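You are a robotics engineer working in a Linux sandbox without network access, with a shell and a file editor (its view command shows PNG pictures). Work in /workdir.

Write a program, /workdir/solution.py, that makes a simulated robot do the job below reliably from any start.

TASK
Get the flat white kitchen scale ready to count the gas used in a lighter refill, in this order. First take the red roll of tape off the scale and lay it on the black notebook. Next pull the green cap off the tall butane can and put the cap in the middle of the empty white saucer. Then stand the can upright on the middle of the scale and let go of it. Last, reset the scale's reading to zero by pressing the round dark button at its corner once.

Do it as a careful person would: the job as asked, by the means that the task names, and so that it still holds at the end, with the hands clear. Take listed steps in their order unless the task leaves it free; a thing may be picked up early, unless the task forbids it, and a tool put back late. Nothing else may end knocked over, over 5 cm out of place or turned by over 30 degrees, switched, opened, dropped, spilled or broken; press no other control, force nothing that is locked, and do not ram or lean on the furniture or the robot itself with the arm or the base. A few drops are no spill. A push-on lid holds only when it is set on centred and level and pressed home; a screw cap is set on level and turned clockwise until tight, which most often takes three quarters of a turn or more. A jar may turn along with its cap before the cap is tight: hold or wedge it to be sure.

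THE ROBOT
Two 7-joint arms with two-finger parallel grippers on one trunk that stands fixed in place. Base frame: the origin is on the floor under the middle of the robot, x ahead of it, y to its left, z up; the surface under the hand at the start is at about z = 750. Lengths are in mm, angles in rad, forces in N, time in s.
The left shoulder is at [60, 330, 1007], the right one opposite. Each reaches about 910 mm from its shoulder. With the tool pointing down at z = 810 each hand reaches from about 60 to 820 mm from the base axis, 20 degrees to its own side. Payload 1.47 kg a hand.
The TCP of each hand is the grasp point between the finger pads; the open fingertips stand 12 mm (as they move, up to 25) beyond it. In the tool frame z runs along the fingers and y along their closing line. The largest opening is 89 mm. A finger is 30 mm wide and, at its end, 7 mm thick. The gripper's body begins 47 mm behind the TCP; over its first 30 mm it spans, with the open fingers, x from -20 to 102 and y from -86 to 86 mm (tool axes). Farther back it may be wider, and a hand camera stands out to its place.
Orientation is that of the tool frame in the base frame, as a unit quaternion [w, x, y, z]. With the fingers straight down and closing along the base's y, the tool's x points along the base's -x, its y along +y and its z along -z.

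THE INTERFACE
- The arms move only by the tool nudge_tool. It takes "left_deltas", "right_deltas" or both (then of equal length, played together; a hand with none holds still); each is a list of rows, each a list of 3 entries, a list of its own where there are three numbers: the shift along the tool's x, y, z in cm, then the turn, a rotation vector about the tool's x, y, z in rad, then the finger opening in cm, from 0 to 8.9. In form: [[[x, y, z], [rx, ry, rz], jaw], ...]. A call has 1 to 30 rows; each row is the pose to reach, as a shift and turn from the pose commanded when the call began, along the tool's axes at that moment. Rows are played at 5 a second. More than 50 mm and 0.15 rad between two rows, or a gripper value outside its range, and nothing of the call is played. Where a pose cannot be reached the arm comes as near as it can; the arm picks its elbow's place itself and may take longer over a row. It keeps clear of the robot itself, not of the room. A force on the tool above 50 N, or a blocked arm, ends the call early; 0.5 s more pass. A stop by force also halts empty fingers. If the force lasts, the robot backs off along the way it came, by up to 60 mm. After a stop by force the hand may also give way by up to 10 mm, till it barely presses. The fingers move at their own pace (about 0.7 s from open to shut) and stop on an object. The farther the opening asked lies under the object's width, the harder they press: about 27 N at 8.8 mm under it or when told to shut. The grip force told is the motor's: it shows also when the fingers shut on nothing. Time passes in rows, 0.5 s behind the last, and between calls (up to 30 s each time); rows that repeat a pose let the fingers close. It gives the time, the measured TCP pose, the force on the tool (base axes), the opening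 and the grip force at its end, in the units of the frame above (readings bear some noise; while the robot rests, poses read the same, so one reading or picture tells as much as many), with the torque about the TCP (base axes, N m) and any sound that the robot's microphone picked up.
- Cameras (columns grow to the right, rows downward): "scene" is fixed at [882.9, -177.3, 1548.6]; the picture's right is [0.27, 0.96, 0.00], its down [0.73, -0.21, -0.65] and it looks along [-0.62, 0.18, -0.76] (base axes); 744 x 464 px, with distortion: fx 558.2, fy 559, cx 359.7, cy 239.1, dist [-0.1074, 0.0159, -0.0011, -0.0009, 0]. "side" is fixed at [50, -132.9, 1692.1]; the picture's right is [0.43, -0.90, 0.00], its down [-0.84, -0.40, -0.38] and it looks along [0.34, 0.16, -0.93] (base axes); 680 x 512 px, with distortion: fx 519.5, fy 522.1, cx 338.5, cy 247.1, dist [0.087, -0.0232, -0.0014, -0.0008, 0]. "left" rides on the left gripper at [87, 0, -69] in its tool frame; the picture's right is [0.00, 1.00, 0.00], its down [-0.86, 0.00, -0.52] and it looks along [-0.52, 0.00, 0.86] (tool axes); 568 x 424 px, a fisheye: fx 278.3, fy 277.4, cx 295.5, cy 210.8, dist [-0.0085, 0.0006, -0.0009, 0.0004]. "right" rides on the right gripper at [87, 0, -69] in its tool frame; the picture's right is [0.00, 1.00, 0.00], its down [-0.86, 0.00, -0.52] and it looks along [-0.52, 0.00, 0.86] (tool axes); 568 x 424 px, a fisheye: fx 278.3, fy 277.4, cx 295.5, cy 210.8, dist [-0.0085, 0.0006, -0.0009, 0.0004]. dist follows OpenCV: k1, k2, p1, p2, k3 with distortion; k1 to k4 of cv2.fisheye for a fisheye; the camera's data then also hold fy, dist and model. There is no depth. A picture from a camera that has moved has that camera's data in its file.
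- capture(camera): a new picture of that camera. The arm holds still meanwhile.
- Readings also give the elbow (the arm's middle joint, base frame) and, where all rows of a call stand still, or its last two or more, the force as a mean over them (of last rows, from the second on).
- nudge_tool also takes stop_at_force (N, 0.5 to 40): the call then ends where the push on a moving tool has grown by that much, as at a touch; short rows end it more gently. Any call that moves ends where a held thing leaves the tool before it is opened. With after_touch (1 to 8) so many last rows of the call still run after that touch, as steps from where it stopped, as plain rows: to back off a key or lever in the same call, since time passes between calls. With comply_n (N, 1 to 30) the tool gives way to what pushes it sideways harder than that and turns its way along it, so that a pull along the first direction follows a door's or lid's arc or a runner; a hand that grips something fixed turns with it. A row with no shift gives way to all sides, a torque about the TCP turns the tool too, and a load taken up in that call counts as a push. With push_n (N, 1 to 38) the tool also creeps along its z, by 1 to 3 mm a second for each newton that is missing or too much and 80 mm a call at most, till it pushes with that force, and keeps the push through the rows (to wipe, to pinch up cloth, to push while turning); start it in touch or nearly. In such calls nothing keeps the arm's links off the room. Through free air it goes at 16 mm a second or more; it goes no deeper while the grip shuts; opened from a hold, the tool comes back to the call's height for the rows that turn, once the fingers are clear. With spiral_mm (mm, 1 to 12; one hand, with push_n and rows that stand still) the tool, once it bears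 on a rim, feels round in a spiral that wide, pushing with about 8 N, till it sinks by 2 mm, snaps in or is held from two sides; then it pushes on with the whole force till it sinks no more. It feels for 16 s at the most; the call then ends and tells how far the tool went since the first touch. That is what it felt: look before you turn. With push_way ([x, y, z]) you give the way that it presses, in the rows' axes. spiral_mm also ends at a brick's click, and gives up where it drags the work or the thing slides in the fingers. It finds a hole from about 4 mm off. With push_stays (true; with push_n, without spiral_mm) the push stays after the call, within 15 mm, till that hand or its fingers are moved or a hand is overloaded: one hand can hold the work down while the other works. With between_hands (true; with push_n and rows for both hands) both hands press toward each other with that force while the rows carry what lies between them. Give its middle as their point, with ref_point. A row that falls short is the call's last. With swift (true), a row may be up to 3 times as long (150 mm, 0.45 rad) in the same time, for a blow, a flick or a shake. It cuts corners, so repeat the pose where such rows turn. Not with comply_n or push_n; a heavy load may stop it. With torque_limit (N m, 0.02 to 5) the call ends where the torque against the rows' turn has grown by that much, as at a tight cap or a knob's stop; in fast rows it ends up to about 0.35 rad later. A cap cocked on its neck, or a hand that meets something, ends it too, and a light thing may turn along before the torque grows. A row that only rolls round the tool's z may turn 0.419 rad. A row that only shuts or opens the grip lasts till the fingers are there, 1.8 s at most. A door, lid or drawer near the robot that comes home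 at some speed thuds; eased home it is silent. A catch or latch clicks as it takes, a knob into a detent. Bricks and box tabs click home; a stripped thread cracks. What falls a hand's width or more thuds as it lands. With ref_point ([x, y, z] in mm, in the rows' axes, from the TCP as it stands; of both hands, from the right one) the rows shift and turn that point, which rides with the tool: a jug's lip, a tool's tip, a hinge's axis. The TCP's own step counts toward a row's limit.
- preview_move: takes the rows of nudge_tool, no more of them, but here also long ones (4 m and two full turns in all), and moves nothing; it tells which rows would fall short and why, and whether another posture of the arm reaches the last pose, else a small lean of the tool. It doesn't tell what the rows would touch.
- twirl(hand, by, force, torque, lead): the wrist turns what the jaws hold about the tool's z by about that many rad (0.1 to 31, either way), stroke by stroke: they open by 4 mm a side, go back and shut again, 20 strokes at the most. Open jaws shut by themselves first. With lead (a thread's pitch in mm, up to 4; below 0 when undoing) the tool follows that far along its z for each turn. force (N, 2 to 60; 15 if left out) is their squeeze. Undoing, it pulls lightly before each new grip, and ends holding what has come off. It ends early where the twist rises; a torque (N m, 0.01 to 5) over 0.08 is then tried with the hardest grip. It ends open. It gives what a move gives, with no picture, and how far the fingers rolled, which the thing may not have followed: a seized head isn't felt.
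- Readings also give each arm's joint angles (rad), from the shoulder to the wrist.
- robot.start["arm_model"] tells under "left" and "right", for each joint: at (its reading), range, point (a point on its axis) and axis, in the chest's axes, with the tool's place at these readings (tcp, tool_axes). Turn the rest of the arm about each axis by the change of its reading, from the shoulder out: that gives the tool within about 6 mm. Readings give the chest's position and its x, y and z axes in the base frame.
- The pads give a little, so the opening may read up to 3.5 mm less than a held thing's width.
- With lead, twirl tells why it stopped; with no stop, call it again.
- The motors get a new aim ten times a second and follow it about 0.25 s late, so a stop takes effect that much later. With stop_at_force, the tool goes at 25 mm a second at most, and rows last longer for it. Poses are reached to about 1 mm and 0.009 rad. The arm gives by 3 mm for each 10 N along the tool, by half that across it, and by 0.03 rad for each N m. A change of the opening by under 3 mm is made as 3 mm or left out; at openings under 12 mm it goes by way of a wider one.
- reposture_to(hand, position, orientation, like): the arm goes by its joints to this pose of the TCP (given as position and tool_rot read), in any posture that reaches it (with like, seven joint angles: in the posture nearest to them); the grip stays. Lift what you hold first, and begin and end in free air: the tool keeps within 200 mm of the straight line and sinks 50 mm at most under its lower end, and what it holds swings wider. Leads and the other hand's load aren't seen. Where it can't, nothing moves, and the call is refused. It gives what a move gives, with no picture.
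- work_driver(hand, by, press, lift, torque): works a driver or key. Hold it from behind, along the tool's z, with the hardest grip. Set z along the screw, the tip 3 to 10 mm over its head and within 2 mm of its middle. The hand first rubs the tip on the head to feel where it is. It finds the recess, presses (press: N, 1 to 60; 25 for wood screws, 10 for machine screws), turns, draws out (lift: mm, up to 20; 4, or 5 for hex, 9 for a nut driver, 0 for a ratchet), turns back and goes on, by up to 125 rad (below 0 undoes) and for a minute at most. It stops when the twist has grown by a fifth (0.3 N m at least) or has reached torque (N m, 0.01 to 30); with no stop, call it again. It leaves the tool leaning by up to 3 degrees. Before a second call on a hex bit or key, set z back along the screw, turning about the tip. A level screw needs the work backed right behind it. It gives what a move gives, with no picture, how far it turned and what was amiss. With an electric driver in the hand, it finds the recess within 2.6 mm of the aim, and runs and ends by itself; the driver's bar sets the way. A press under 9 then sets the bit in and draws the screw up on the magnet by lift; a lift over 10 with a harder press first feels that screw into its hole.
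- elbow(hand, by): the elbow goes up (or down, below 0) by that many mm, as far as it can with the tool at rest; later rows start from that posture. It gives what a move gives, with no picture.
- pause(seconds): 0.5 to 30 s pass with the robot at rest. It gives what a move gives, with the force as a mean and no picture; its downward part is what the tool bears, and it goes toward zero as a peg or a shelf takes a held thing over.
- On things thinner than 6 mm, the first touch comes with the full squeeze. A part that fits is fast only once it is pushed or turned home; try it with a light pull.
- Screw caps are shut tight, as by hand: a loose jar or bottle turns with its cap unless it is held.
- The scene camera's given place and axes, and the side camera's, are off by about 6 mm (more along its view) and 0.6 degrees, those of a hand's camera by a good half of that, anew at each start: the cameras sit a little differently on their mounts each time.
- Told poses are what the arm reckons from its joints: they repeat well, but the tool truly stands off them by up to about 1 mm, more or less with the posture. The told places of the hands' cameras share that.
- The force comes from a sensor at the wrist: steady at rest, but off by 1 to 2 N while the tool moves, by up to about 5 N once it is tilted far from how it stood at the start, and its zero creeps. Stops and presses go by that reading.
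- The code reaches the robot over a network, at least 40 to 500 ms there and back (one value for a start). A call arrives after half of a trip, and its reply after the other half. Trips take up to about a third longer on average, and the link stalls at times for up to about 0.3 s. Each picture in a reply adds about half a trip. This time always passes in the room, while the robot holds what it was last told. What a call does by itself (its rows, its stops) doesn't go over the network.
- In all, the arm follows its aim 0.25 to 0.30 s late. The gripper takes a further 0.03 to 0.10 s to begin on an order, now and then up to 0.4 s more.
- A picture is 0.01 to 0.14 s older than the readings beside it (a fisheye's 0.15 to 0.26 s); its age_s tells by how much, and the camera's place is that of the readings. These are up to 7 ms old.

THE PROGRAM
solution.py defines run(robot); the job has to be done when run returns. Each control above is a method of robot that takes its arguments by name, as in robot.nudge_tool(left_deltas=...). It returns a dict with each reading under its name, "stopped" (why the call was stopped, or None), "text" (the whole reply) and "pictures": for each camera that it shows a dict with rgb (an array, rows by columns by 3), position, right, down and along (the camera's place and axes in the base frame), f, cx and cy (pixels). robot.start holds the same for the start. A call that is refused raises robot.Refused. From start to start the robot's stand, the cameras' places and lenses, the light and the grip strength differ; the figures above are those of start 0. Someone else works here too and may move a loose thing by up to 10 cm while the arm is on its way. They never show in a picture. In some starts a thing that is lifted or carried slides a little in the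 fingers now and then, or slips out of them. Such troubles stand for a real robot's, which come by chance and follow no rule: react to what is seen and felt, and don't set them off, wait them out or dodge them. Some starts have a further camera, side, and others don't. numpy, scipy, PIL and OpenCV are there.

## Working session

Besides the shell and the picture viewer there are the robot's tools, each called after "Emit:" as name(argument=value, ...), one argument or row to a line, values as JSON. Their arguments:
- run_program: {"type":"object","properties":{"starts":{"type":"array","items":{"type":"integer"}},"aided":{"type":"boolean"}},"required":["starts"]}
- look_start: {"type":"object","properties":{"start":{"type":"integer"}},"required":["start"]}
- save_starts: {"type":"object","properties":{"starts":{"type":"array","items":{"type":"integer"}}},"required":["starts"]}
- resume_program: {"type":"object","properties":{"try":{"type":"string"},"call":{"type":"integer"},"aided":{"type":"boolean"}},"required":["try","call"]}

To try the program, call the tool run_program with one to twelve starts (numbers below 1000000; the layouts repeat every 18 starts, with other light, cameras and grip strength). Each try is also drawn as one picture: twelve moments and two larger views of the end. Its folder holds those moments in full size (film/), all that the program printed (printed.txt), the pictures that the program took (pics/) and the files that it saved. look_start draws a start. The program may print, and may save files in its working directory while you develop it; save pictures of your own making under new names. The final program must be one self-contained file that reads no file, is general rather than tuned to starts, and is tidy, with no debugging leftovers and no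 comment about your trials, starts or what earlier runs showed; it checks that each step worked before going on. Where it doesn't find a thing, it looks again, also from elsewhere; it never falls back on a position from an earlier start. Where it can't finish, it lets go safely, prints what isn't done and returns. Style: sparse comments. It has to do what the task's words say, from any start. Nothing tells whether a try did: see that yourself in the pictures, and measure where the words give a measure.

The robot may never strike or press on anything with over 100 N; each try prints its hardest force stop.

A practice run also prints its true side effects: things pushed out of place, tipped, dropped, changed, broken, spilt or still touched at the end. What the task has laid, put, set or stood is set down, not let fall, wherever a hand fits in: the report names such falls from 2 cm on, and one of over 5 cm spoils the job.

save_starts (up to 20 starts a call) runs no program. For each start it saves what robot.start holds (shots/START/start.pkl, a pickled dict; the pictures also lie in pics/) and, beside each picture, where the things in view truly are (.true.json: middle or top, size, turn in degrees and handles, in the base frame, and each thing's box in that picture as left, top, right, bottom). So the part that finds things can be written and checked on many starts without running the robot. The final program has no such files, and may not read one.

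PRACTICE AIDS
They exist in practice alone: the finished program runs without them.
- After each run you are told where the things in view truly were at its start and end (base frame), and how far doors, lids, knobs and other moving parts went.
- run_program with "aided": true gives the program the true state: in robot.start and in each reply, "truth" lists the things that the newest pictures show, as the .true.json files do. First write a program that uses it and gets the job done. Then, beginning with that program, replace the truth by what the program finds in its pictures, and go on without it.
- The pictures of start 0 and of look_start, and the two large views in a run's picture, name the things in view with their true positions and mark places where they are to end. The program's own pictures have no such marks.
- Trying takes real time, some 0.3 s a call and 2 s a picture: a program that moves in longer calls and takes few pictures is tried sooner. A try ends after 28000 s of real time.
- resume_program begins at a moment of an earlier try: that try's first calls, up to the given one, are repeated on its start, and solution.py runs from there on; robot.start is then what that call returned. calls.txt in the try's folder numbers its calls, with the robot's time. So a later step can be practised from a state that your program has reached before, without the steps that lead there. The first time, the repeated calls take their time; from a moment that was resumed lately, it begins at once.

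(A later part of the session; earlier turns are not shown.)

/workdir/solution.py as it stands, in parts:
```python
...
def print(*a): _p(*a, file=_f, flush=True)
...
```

```bash
cd /workdir; grep -B3 -A3 'w 51.5 15.1' runs/006_start8/log.txt | sed 's/ q \[[^]]*\]//' | cut -c1-200; echo;  sed -n '3,14p' runs/006_start6/log.txt | sed 's/ q \[[^]]*\]//' | cut -c1-170;  sed -n '/MOVED butane/,$p' runs/006_start6/log.txt | sed 's/ q \[[^]]*\]//' | cut -c1-170 | head -30; for s in 1 2 3 4 5 7; do grep -h 'MOVED' runs/006_start$s/log.txt | grep -v tape | awk '{print $3,$7,$8,$9,$11}' | tail -5 | tr '\n' ' '; echo; done
```

```text
left to [410.6 300.  782.7] err [ 0.  -0.2  0. ] [-0.001  0.002  0.   ] F [-0.2  0.   0.2] w 69.4 0.0 None [] 95.3
left to [410. 300. 950.] err [-0.1 -0.1  0.6] [ 0.003 -0.    -0.002] F [ 0.1  0.1 -0.1] w 69.4 0.1 None [] 97.3
   MOVED butane can [620.0, 58.0, 828.0] [620.0, 63.0, 829.0] -93.0 1 99.4
right to [619.1  57.9 882.5] err [-0.3 -0.5 -0.4] [0.    0.    0.003] F [-1.2 -0.1 -0.6] w 51.5 15.1 None [] 99.4
   MOVED butane can [620.0, 63.0, 829.0] [424.0, 57.0, 830.0] -81.0 5 103.0
   MOVED kitchen scale [400.0, 50.0, 759.0] [294.0, 48.0, 757.0] -89.0 2 103.0
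right to [418.   50.  882.1] err [1.1 0.5 2.3] [-0.001  0.    -0.02 ] F [1.2 0.  1.8] w 53.1 27.7 None [] 103.0

right to [418.   0. 830.] err [-0.2 -0.1 -0.4] [ 0.002 -0.    -0.   ] F [-0.1 -0.2 -0.1] w 88.7 0.0 None [] 6.9
right to [418.   0. 791.] err [-0.1 -0.3  0.4] [ 0. -0. -0.] F [-0.1 -0.1  0.1] w 88.7 0.0 None [] 9.6
right to [417.9  -0.3 791.4] err [-0.1  0.1 -0.1] [ 0.    -0.002  0.   ] F [-0.1 -0.1  0.1] w 61.9 16.7 None [] 11.5
   MOVED insulating tape [418.0, -1.0, 778.0] [418.0, 0.0, 798.0] -90.0 0 12.6
right to [417.8  -0.2 811.3] err [0.1 0.6 0.4] [ 0.     0.006 -0.   ] F [ 0.3 -0.3 -0.6] w 61.9 16.4 None [] 12.6
   MOVED insulating tape [418.0, 0.0, 798.0] [380.0, -300.0, 796.0] -90.0 0 15.9
right to [ 380. -300.  811.] err [-0.2 -0.1 -1.3] [-0.006  0.004 -0.   ] F [-0.3  0.5 -0.1] w 61.9 17.1 None [] 15.9
   MOVED insulating tape [380.0, -301.0, 796.0] [381.0, -301.0, 773.0] -90.0 0 19.1
right to [ 380. -300.  775.] err [ 0.5 -0.2 11.3] [-0.004 -0.006 -0.   ] F [-0.1  0.3  0.3] w 61.9 17.2 stopped in row 10 (right hand): the force on the tool changed by a
right to [ 380.5 -300.2  786.3] err [0.1 0.  0. ] [0. 0. 0.] F [0.1 0.2 0.1] w 88.7 0.1 None [] 20.2
right to [ 380. -300.  950.] err [0.5 1.  0.1] [ 0.004  0.002 -0.   ] F [ 0.1 -0.2  0.1] w 88.7 0.0 None [] 22.1
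left to [ 589.    8. 1060.] err [0.2 0.1 0.6] [-0.002 -0.    -0.   ] F [-0.3 -0.2  0.2] w 88.7 0.1 None [] 25.7
   MOVED butane can [620.0, 8.0, 830.0] [620.0, 8.0, 834.0] -90.0 1 69.5
   MOVED can cap [620.0, 6.0, 913.0] [620.0, 7.0, 917.0] -90.0 1 69.5
   MOVED butane can [620.0, 8.0, 834.0] [619.0, 8.0, 828.0] -90.0 1 69.5
   MOVED can cap [620.0, 7.0, 917.0] [621.0, 5.0, 925.0] -90.0 1 69.5
[619.5   6.4 924.1] [  0.4   1.  -10.3] 51.7 16.6 [619.7   9.1 854.7] [-1.3 -3.   9.9] None [905.0, 946.0] [750.0, 907.0]
[619.6   5.6 934.3] [ 0.   0.  -0.3] 51.7 16.9 [618.3   8.3 849.1] [-1.4 -1.9  1.1] None [906.0, 946.0] [750.0, 907.0]
   MOVED can cap [620.0, 6.0, 926.0] [620.0, 6.0, 931.0] -90.0 1 72.3
[619.4   5.8 939. ] [-0.1  0.  -0.2] 51.7 17.3 [618.4   8.3 849. ] [-1.1 -1.8  0.4] None [911.0, 951.0] [750.0, 907.0]
   MOVED can cap [620.0, 6.0, 931.0] [620.0, 6.0, 936.0] -90.0 1 73.8
[619.5   5.6 943.9] [-0.1 -0.1 -0.3] 51.7 17.3 [618.4   8.3 849. ] [-1.3 -1.8  0.2] None [916.0, 956.0] [750.0, 907.0]
   MOVED can cap [620.0, 6.0, 936.0] [620.0, 6.0, 941.0] -90.0 1 75.1
[619.4   5.7 948.6] [-0.1  0.2 -0.1] 51.7 17.0 [618.4   8.3 849. ] [-1.1 -1.9  0.4] None [921.0, 961.0] [750.0, 907.0]
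   MOVED can cap [620.0, 6.0, 941.0] [620.0, 6.0, 946.0] -90.0 1 76.7
[619.5   5.6 954. ] [ 0.1  0.1 -0.4] 51.7 17.2 [618.4   8.3 849. ] [-1.2 -1.9  0.3] None [926.0, 966.0] [750.0, 907.0]
   MOVED can cap [620.0, 6.0, 946.0] [619.0, 6.0, 951.0] -90.0 1 78.1
[619.1   5.6 959.3] [0.  0.1 0. ] 51.7 16.4 [618.4   8.3 849. ] [-1.2 -1.9  0.4] None [931.0, 971.0] [750.0, 907.0]
   MOVED can cap [619.0, 6.0, 951.0] [620.0, 7.0, 971.0] -90.0 1 79.6
left to [619.1   5.6 979.3] err [ 0.1  0.8 -0.7] [ 0.002  0.001 -0.003] F [-0.1 -0.1 -0.3] w 51.7 17.0 None [] 79.6
   MOVED can cap [619.0, 6.0, 971.0] [411.0, 250.0, 969.0] -90.0 1 83.7
left to [410.  250.  978.6] err [ 0.6 -0.1 -1.7] [-0.006 -0.002 -0.001] F [-0.1 -0.1 -0.3] w 51.7 16.9 None [] 83.7
   MOVED can cap [411.0, 250.0, 969.0] [410.0, 251.0, 812.0] -90.0 1 86.0
left to [410. 250. 820.] err [0.2 1.  0.3] [ 0.001 -0.002  0.001] F [ 0.3 -0.2 -0.6] w 51.7 16.8 None [] 86.0
   MOVED can cap [410.0, 251.0, 812.0] [411.0, 250.0, 776.0] -90.0 0 90.0
left to [410. 250. 770.] err [ 0.  -0.7 13.6] [ 0.001 -0.002  0.001] F [ 0.  -0.1 -0.1] w 51.7 16.3 stopped in row 14 (left hand): the force on the tool changed by as muc
left to [410.  249.3 783.6] err [ 0.   0.  -0.1] [0. 0. 0.] F [ 0.1 -0.1 -0.1] w 70.0 0.1 None [] 91.2
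left to [410. 250. 950.] err [-0.5 -0.1  0.5] [-0.002 -0.001 -0.001] F [-0.1 -0.3 -0.2] w 70.0 0.2 None [] 93.0
   MOVED butane can [619.0, 7.0, 828.0] [619.0, 7.0, 859.0] -90.0 1 94.9
right to [618.4   8.3 880.9] err [ 0.  -0.6 -1.2] [ 0.001 -0.     0.001] F [-0.8 -1.9 -0.6] w 51.7 27.7 None [] 94.9
   MOVED butane can [619.0, 7.0, 861.0] [418.0, 0.0, 860.0] -79.0 1 98.4
right to [418.    0.  879.7] err [-0.1  0.3  1.4] [ 0.003 -0.003 -0.002] F [-0.5 -1.5  0. ] w 51.7 27.7 None [] 98.4
cap [411.0, 350.0, 812.0] 1 cap [410.0, 350.0, 776.0] 0 can [618.0, 108.0, 860.0] 1 can [419.0, 99.0, 861.0] 1 can [418.0, 99.0, 846.0] 1 
cap [410.0, 300.0, 812.0] 1 cap [411.0, 299.0, 776.0] 1 can [618.0, 58.0, 860.0] 1 can [417.0, 50.0, 861.0] 1 can [418.0, 50.0, 846.0] 0 
cap [409.0, 249.0, 813.0] 0 cap [410.0, 249.0, 776.0] 0 can [619.0, 8.0, 860.0] 1 can [417.0, 0.0, 860.0] 1 can [419.0, 1.0, 846.0] 1 
cap [410.0, 350.0, 812.0] 1 cap [410.0, 350.0, 776.0] 0 can [619.0, 108.0, 861.0] 1 can [418.0, 100.0, 859.0] 1 can [418.0, 101.0, 846.0] 1 
cap [411.0, 299.0, 776.0] 1 can [618.0, 57.0, 858.0] 0 can [618.0, 57.0, 861.0] 1 can [418.0, 50.0, 860.0] 1 can [419.0, 50.0, 846.0] 1 
cap [411.0, 350.0, 814.0] 1 cap [410.0, 349.0, 776.0] 0 can [619.0, 107.0, 860.0] 1 can [418.0, 100.0, 860.0] 1 can [418.0, 100.0, 846.0] 1 
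```

```bash
cd /workdir; cat > cam0.py <<'E'
import numpy as np, cv2
def project(p,P):
    q=(np.asarray(P,float)-p['position'])@np.array([p['right'],p['down'],p['along']]).T
    k=p['dist']; r=np.hypot(q[...,0],q[...,1])+1e-9
    if p['model']=='fisheye':
        t=np.arctan2(r,q[...,2]); s=t*(1+k[0]*t**2+k[1]*t**4+k[2]*t**6+k[3]*t**8)/r
        x,y=q[...,0]*s,q[...,1]*s
    else:
        a,b=q[...,0]/q[...,2],q[...,1]/q[...,2]; r2=a*a+b*b; s=1+k[0]*r2+k[1]*r2**2
        x,y=a*s+2*k[2]*a*b+k[3]*(r2+2*a*a),b*s+k[2]*(r2+2*b*b)+2*k[3]*a*b
    return np.stack([p['f']*x+p['cx'],p['fy']*y+p['cy']],-1)
E
python3 - <<'E'
import pickle,numpy as np,cv2
from cam0 import *
from PIL import Image
np.set_printoptions(suppress=True,linewidth=200)
D=pickle.load(open('runs/006_start1/data.pkl','rb'))
print([(i,d['cam']) for i,d in enumerate(D) if d['cam']!='scene'])
def col(p,P):
    u=project(p,P).round().astype(int); return p['rgb'][u[1]-2:u[1]+3,u[0]-2:u[0]+3].reshape(-1,3).mean(0)
def ch(c): return np.r_[c.round(),np.log([c[0]/c[1],c[2]/c[1]]).round(2)]
rows=[]
for s in range(1,9):
    D=pickle.load(open(f'runs/006_start{s}/data.pkl','rb'))
    y=D[0]['truth']['kitchen scale']['centre'][1]
    p=D[9]['pic']; q=D[10]['pic']
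    print(s,'L tab',ch(col(p,[540,y-60,750])),'top',ch(col(p,[618,y+7,931])),'side',ch(col(p,[592,y+7,910])),'wh',ch(col(p,[470,y,768])),'| R tab',ch(col(q,[540,y+60,750])),'top',ch(col(q,[618,y+7,931])),'side',ch(col(q,[612,y-19,910])),'wh',ch(col(q,[490,y+60,768])))
    r=[]
    for pic in (p,q,D[11]['pic']):
        im=cv2.GaussianBlur(pic['rgb'].astype(np.float32),(0,0),1.2)+4
        a=np.log(im[...,0]/im[...,1]); b=np.log(im[...,2]/im[...,1])
        t=col(pic,[540,y+70,750])+4; a0,b0=np.log(t[0]/t[1]),np.log(t[2]/t[1])
        v=np.dstack([(a-a0)*250+128,(b-b0)*700+128,(b-b0)*700+128]).clip(0,255).astype(np.uint8)
        r+= [pic['rgb'][30:330,140:440],v[30:330,140:440]]
    if s<6: rows.append(np.hstack(r))
Image.fromarray(np.vstack(rows)).save('v/a.png')
E
```

```text
[(1, 'right'), (3, 'right'), (4, 'right'), (6, 'right'), (7, 'right'), (9, 'left'), (10, 'left'), (11, 'right'), (12, 'right'), (14, 'right'), (15, 'right'), (16, 'right'), (18, 'left'), (19, 'left'), (20, 'left'), (21, 'right'), (31, 'left'), (32, 'right'), (34, 'left'), (35, 'left'), (36, 'left'), (38, 'right'), (39, 'right'), (40, 'right'), (42, 'left'), (43, 'left'), (44, 'left'), (46, 'left'), (47, 'left')]
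1 L tab [ 78.   122.   102.    -0.44  -0.18] top [158.   189.   176.    -0.18  -0.07] side [58.   89.   80.   -0.43 -0.11] wh [244.   229.   214.     0.06  -0.07] | R tab [ 82.   131.   109.    -0.47  -0.19] top [ 70.   145.   130.    -0.73  -0.12] side [ 69.   144.   128.    -0.73  -0.12] wh [254. 254. 255.   0.   0.]
2 L tab [ 77.   122.   109.    -0.46  -0.12] top [157.   185.   182.    -0.16  -0.02] side [50.   76.   70.   -0.42 -0.07] wh [239.   227.   222.     0.05  -0.02] | R tab [ 70.   114.   100.    -0.49  -0.13] top [ 59.   126.   118.    -0.75  -0.07] side [ 58.   126.   118.    -0.77  -0.07] wh [254. 255. 254.  -0.  -0.]
3 L tab [ 52.   109.   110.    -0.74   0.01] top [112.   170.   190.    -0.42   0.11] side [36.   79.   85.   -0.78  0.08] wh [177.   210.   234.    -0.17   0.11] | R tab [ 53.   111.   112.    -0.75   0.01] top [ 44.   124.   133.    -1.04   0.07] side [ 43.   125.   133.    -1.05   0.06] wh [208.   251.   255.    -0.19   0.02]
4 L tab [ 67.   108.    94.    -0.48  -0.13] top [138.   168.   162.    -0.2   -0.04] side [47.   79.   72.   -0.51 -0.09] wh [219.   210.   203.     0.04  -0.03] | R tab [ 61.   100.    86.    -0.5   -0.15] top [ 50.   111.   102.    -0.8   -0.09] side [ 50.   112.   103.    -0.8   -0.08] wh [239.   233.   227.     0.02  -0.03]
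5 L tab [ 73.   113.   100.    -0.44  -0.13] top [139.   163.   159.    -0.16  -0.02] side [45.   67.   63.   -0.41 -0.07] wh [230.   216.   210.     0.07  -0.02] | R tab [ 70.   110.    97.    -0.45  -0.13] top [ 57.   120.   111.    -0.75  -0.08] side [ 55.   119.   111.    -0.76  -0.07] wh [254.   243.   239.     0.05  -0.02]
6 L tab [ 68.   108.    94.    -0.47  -0.14] top [137.   166.   161.    -0.19  -0.03] side [49.   78.   73.   -0.46 -0.07] wh [214.   201.   196.     0.06  -0.03] | R tab [ 82.   130.   113.    -0.46  -0.14] top [ 68.   144.   133.    -0.75  -0.08] side [ 69.   145.   134.    -0.75  -0.08] wh [254. 254. 254.  -0.  -0.]
7 L tab [ 60.   100.    88.    -0.5   -0.12] top [122.   155.   152.    -0.24  -0.02] side [38.   69.   65.   -0.61 -0.07] wh [195.   191.   188.     0.02  -0.02] | R tab [ 66.   111.    99.    -0.52  -0.12] top [ 54.   120.   114.    -0.8   -0.06] side [ 53.   120.   113.    -0.83  -0.06] wh [252.   251.   249.     0.    -0.01]
8 L tab [ 63.   100.    86.    -0.45  -0.14] top [131.   156.   151.    -0.17  -0.03] side [45.   71.   65.   -0.46 -0.08] wh [200.   188.   181.     0.06  -0.04] | R tab [60.   97.   83.   -0.48 -0.15] top [ 50.   108.    99.    -0.76  -0.09] side [ 50.   108.    99.    -0.77  -0.08] wh [234.   224.   218.     0.04  -0.03]
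```

View /workdir/v/a.png

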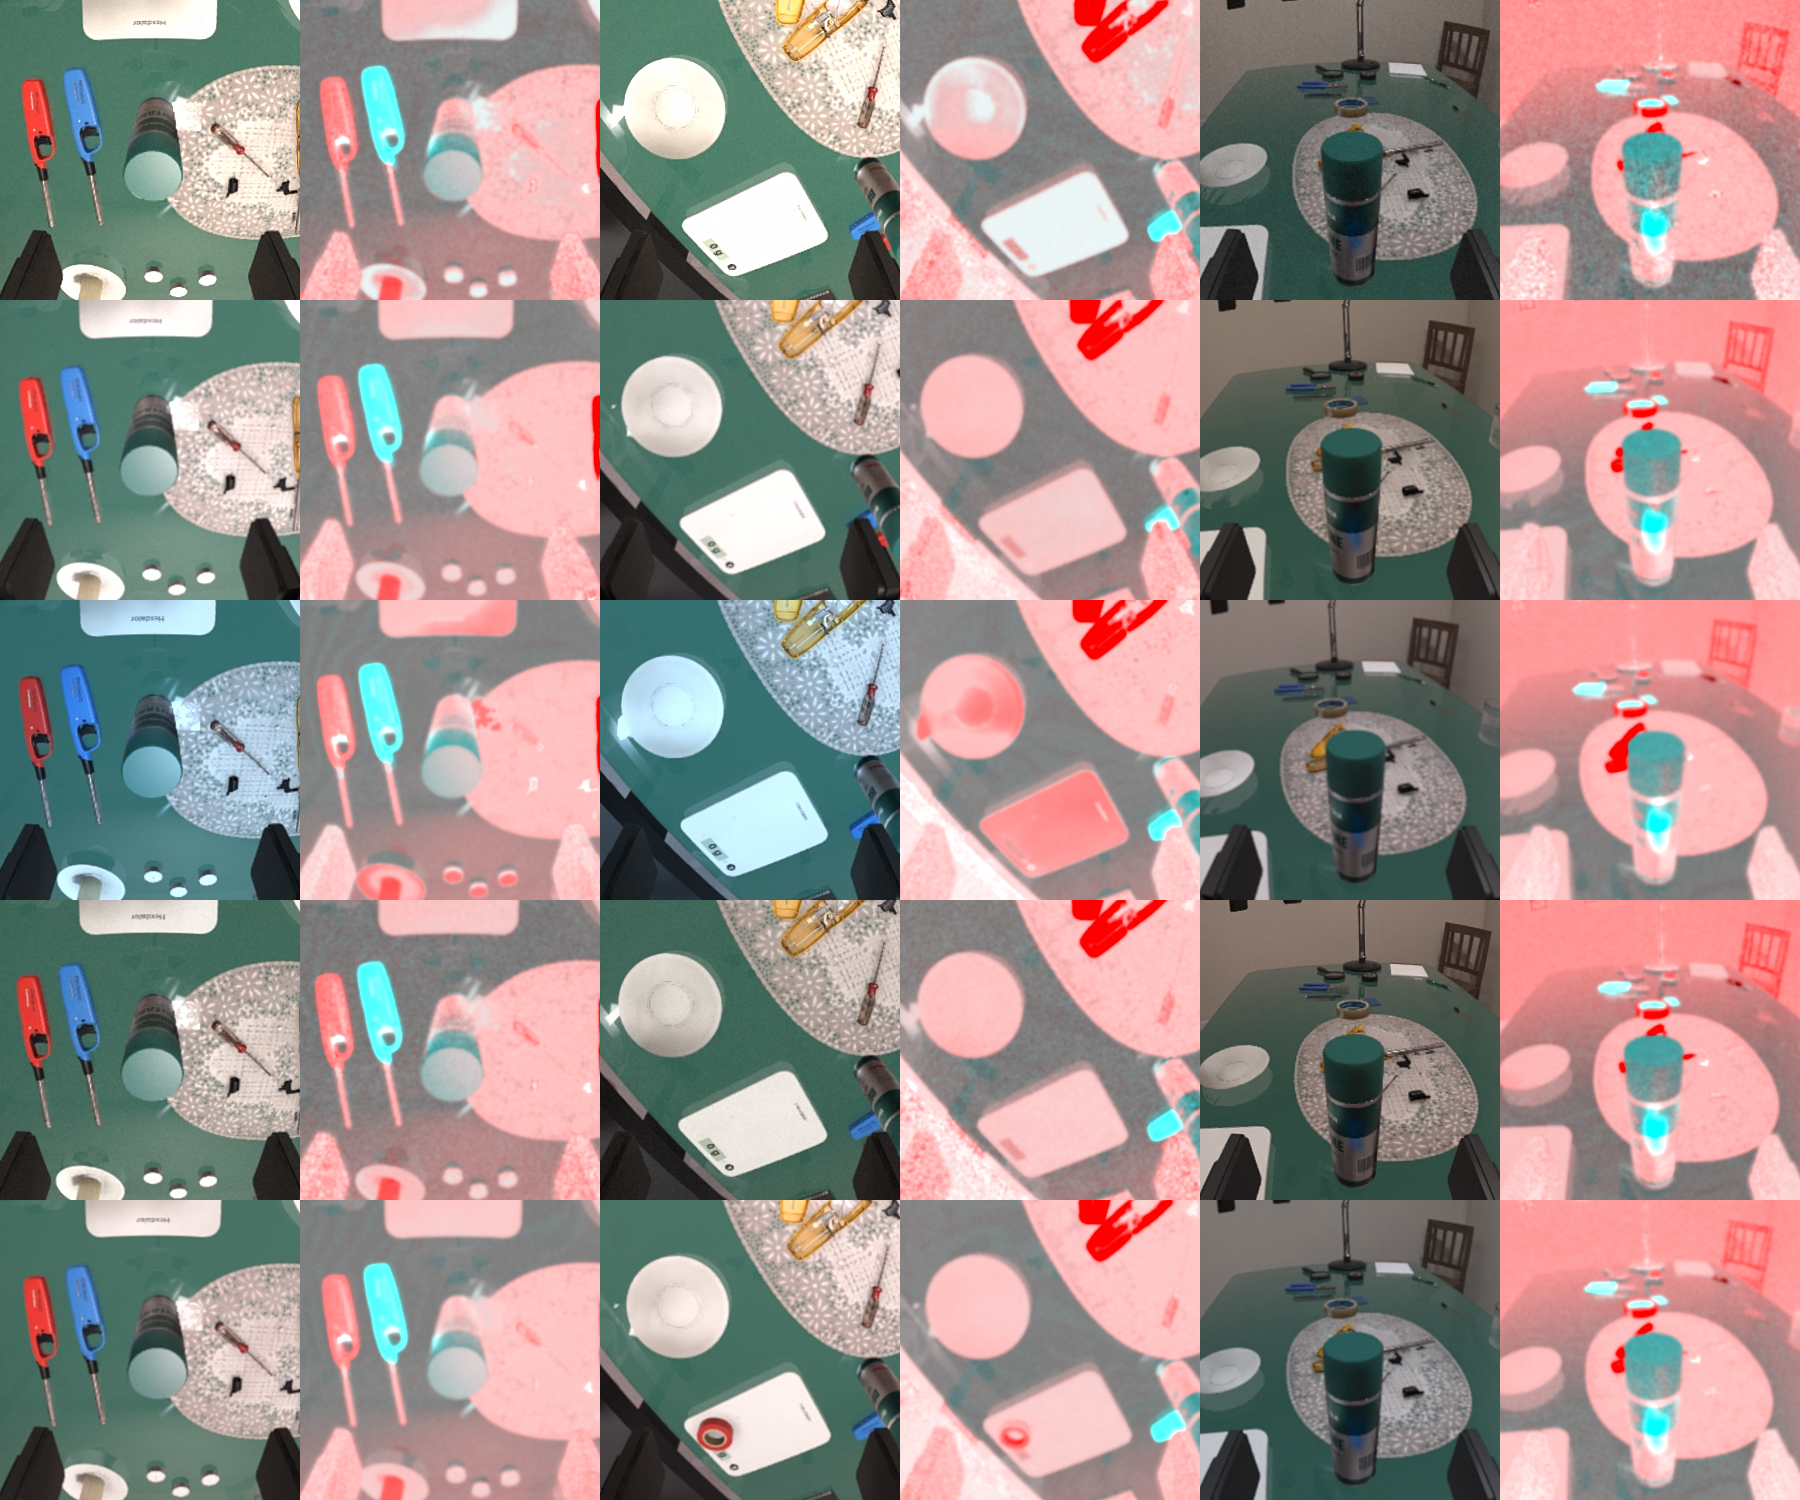

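```bash
cd /workdir; python3 - <<'E'
import pickle,numpy as np,cv2
from cam0 import *
from PIL import Image
D=pickle.load(open('runs/006_start4/data.pkl','rb')); y=100
def plane(p,c,ex,ey,w,h,k):
    u,v=np.meshgrid(np.arange(-w,w,1/k),np.arange(-h,h,1/k))
    P=np.array(c,float)+u[...,None]*np.array(ex)+v[...,None]*np.array(ey)
    uv=project(p,P).astype(np.float32)
    im=cv2.remap(p['rgb'],uv[...,0],uv[...,1],cv2.INTER_CUBIC)
    return im
def grid(im,w,h,k,off=0):
    for a in range(-(w//10)*10,w,10):
        X=int((a+w)*k); cv2.line(im,(X,0),(X,8),(255,255,0),1)
        if a%20==0: cv2.putText(im,str(a),(X-10,20),0,0.35,(255,255,0),1)
    for a in range(-(h//10)*10,h,10):
        Y=int((a+h)*k); cv2.line(im,(0,Y),(8,Y),(255,255,0),1); cv2.putText(im,str(off-a),(10,Y+4),0,0.35,(255,255,0),1)
    return im
ims=[]
ims.append(grid(plane(D[1]['pic'],[400,y,768],[0,-1,0],[-1,0,0],100,125,3),100,125,3))
ims.append(grid(plane(D[7]['pic'],[380,y-300,763],[0,-1,0],[-1,0,0],70,125,3),70,125,3))
ims.append(grid(plane(D[34]['pic'],[410,y+250,770],[0,-1,0],[-1,0,0],90,125,3),90,125,3))
for i,c,z in ((12,[619,y+8],750),(40,[418,y+1],768)):
    p=D[i]['pic']; d=np.r_[p['position'][:2]-c,0]; d/=np.linalg.norm(d); e=np.cross([0,0,1],d)
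    for r in (26,0) if i==40 else (26,):
        ims.append(grid(plane(p,np.r_[c,z+90]+d*r,e,[0,0,-1],40,125,3),40,125,3,90))
a=np.hstack(ims[:3]); b=np.hstack(ims[3:]+[grid(plane(D[3]['pic'],[418,y,787],[0,-1,0],[-1,0,0],50,125,3),50,125,3),grid(plane(D[47]['pic'],[400,y,768],[0,-1,0],[-1,0,0],90,125,3),90,125,3)])
Image.fromarray(np.vstack([a,b])).save('v/a.png')
E
```

```text
(no output)
```

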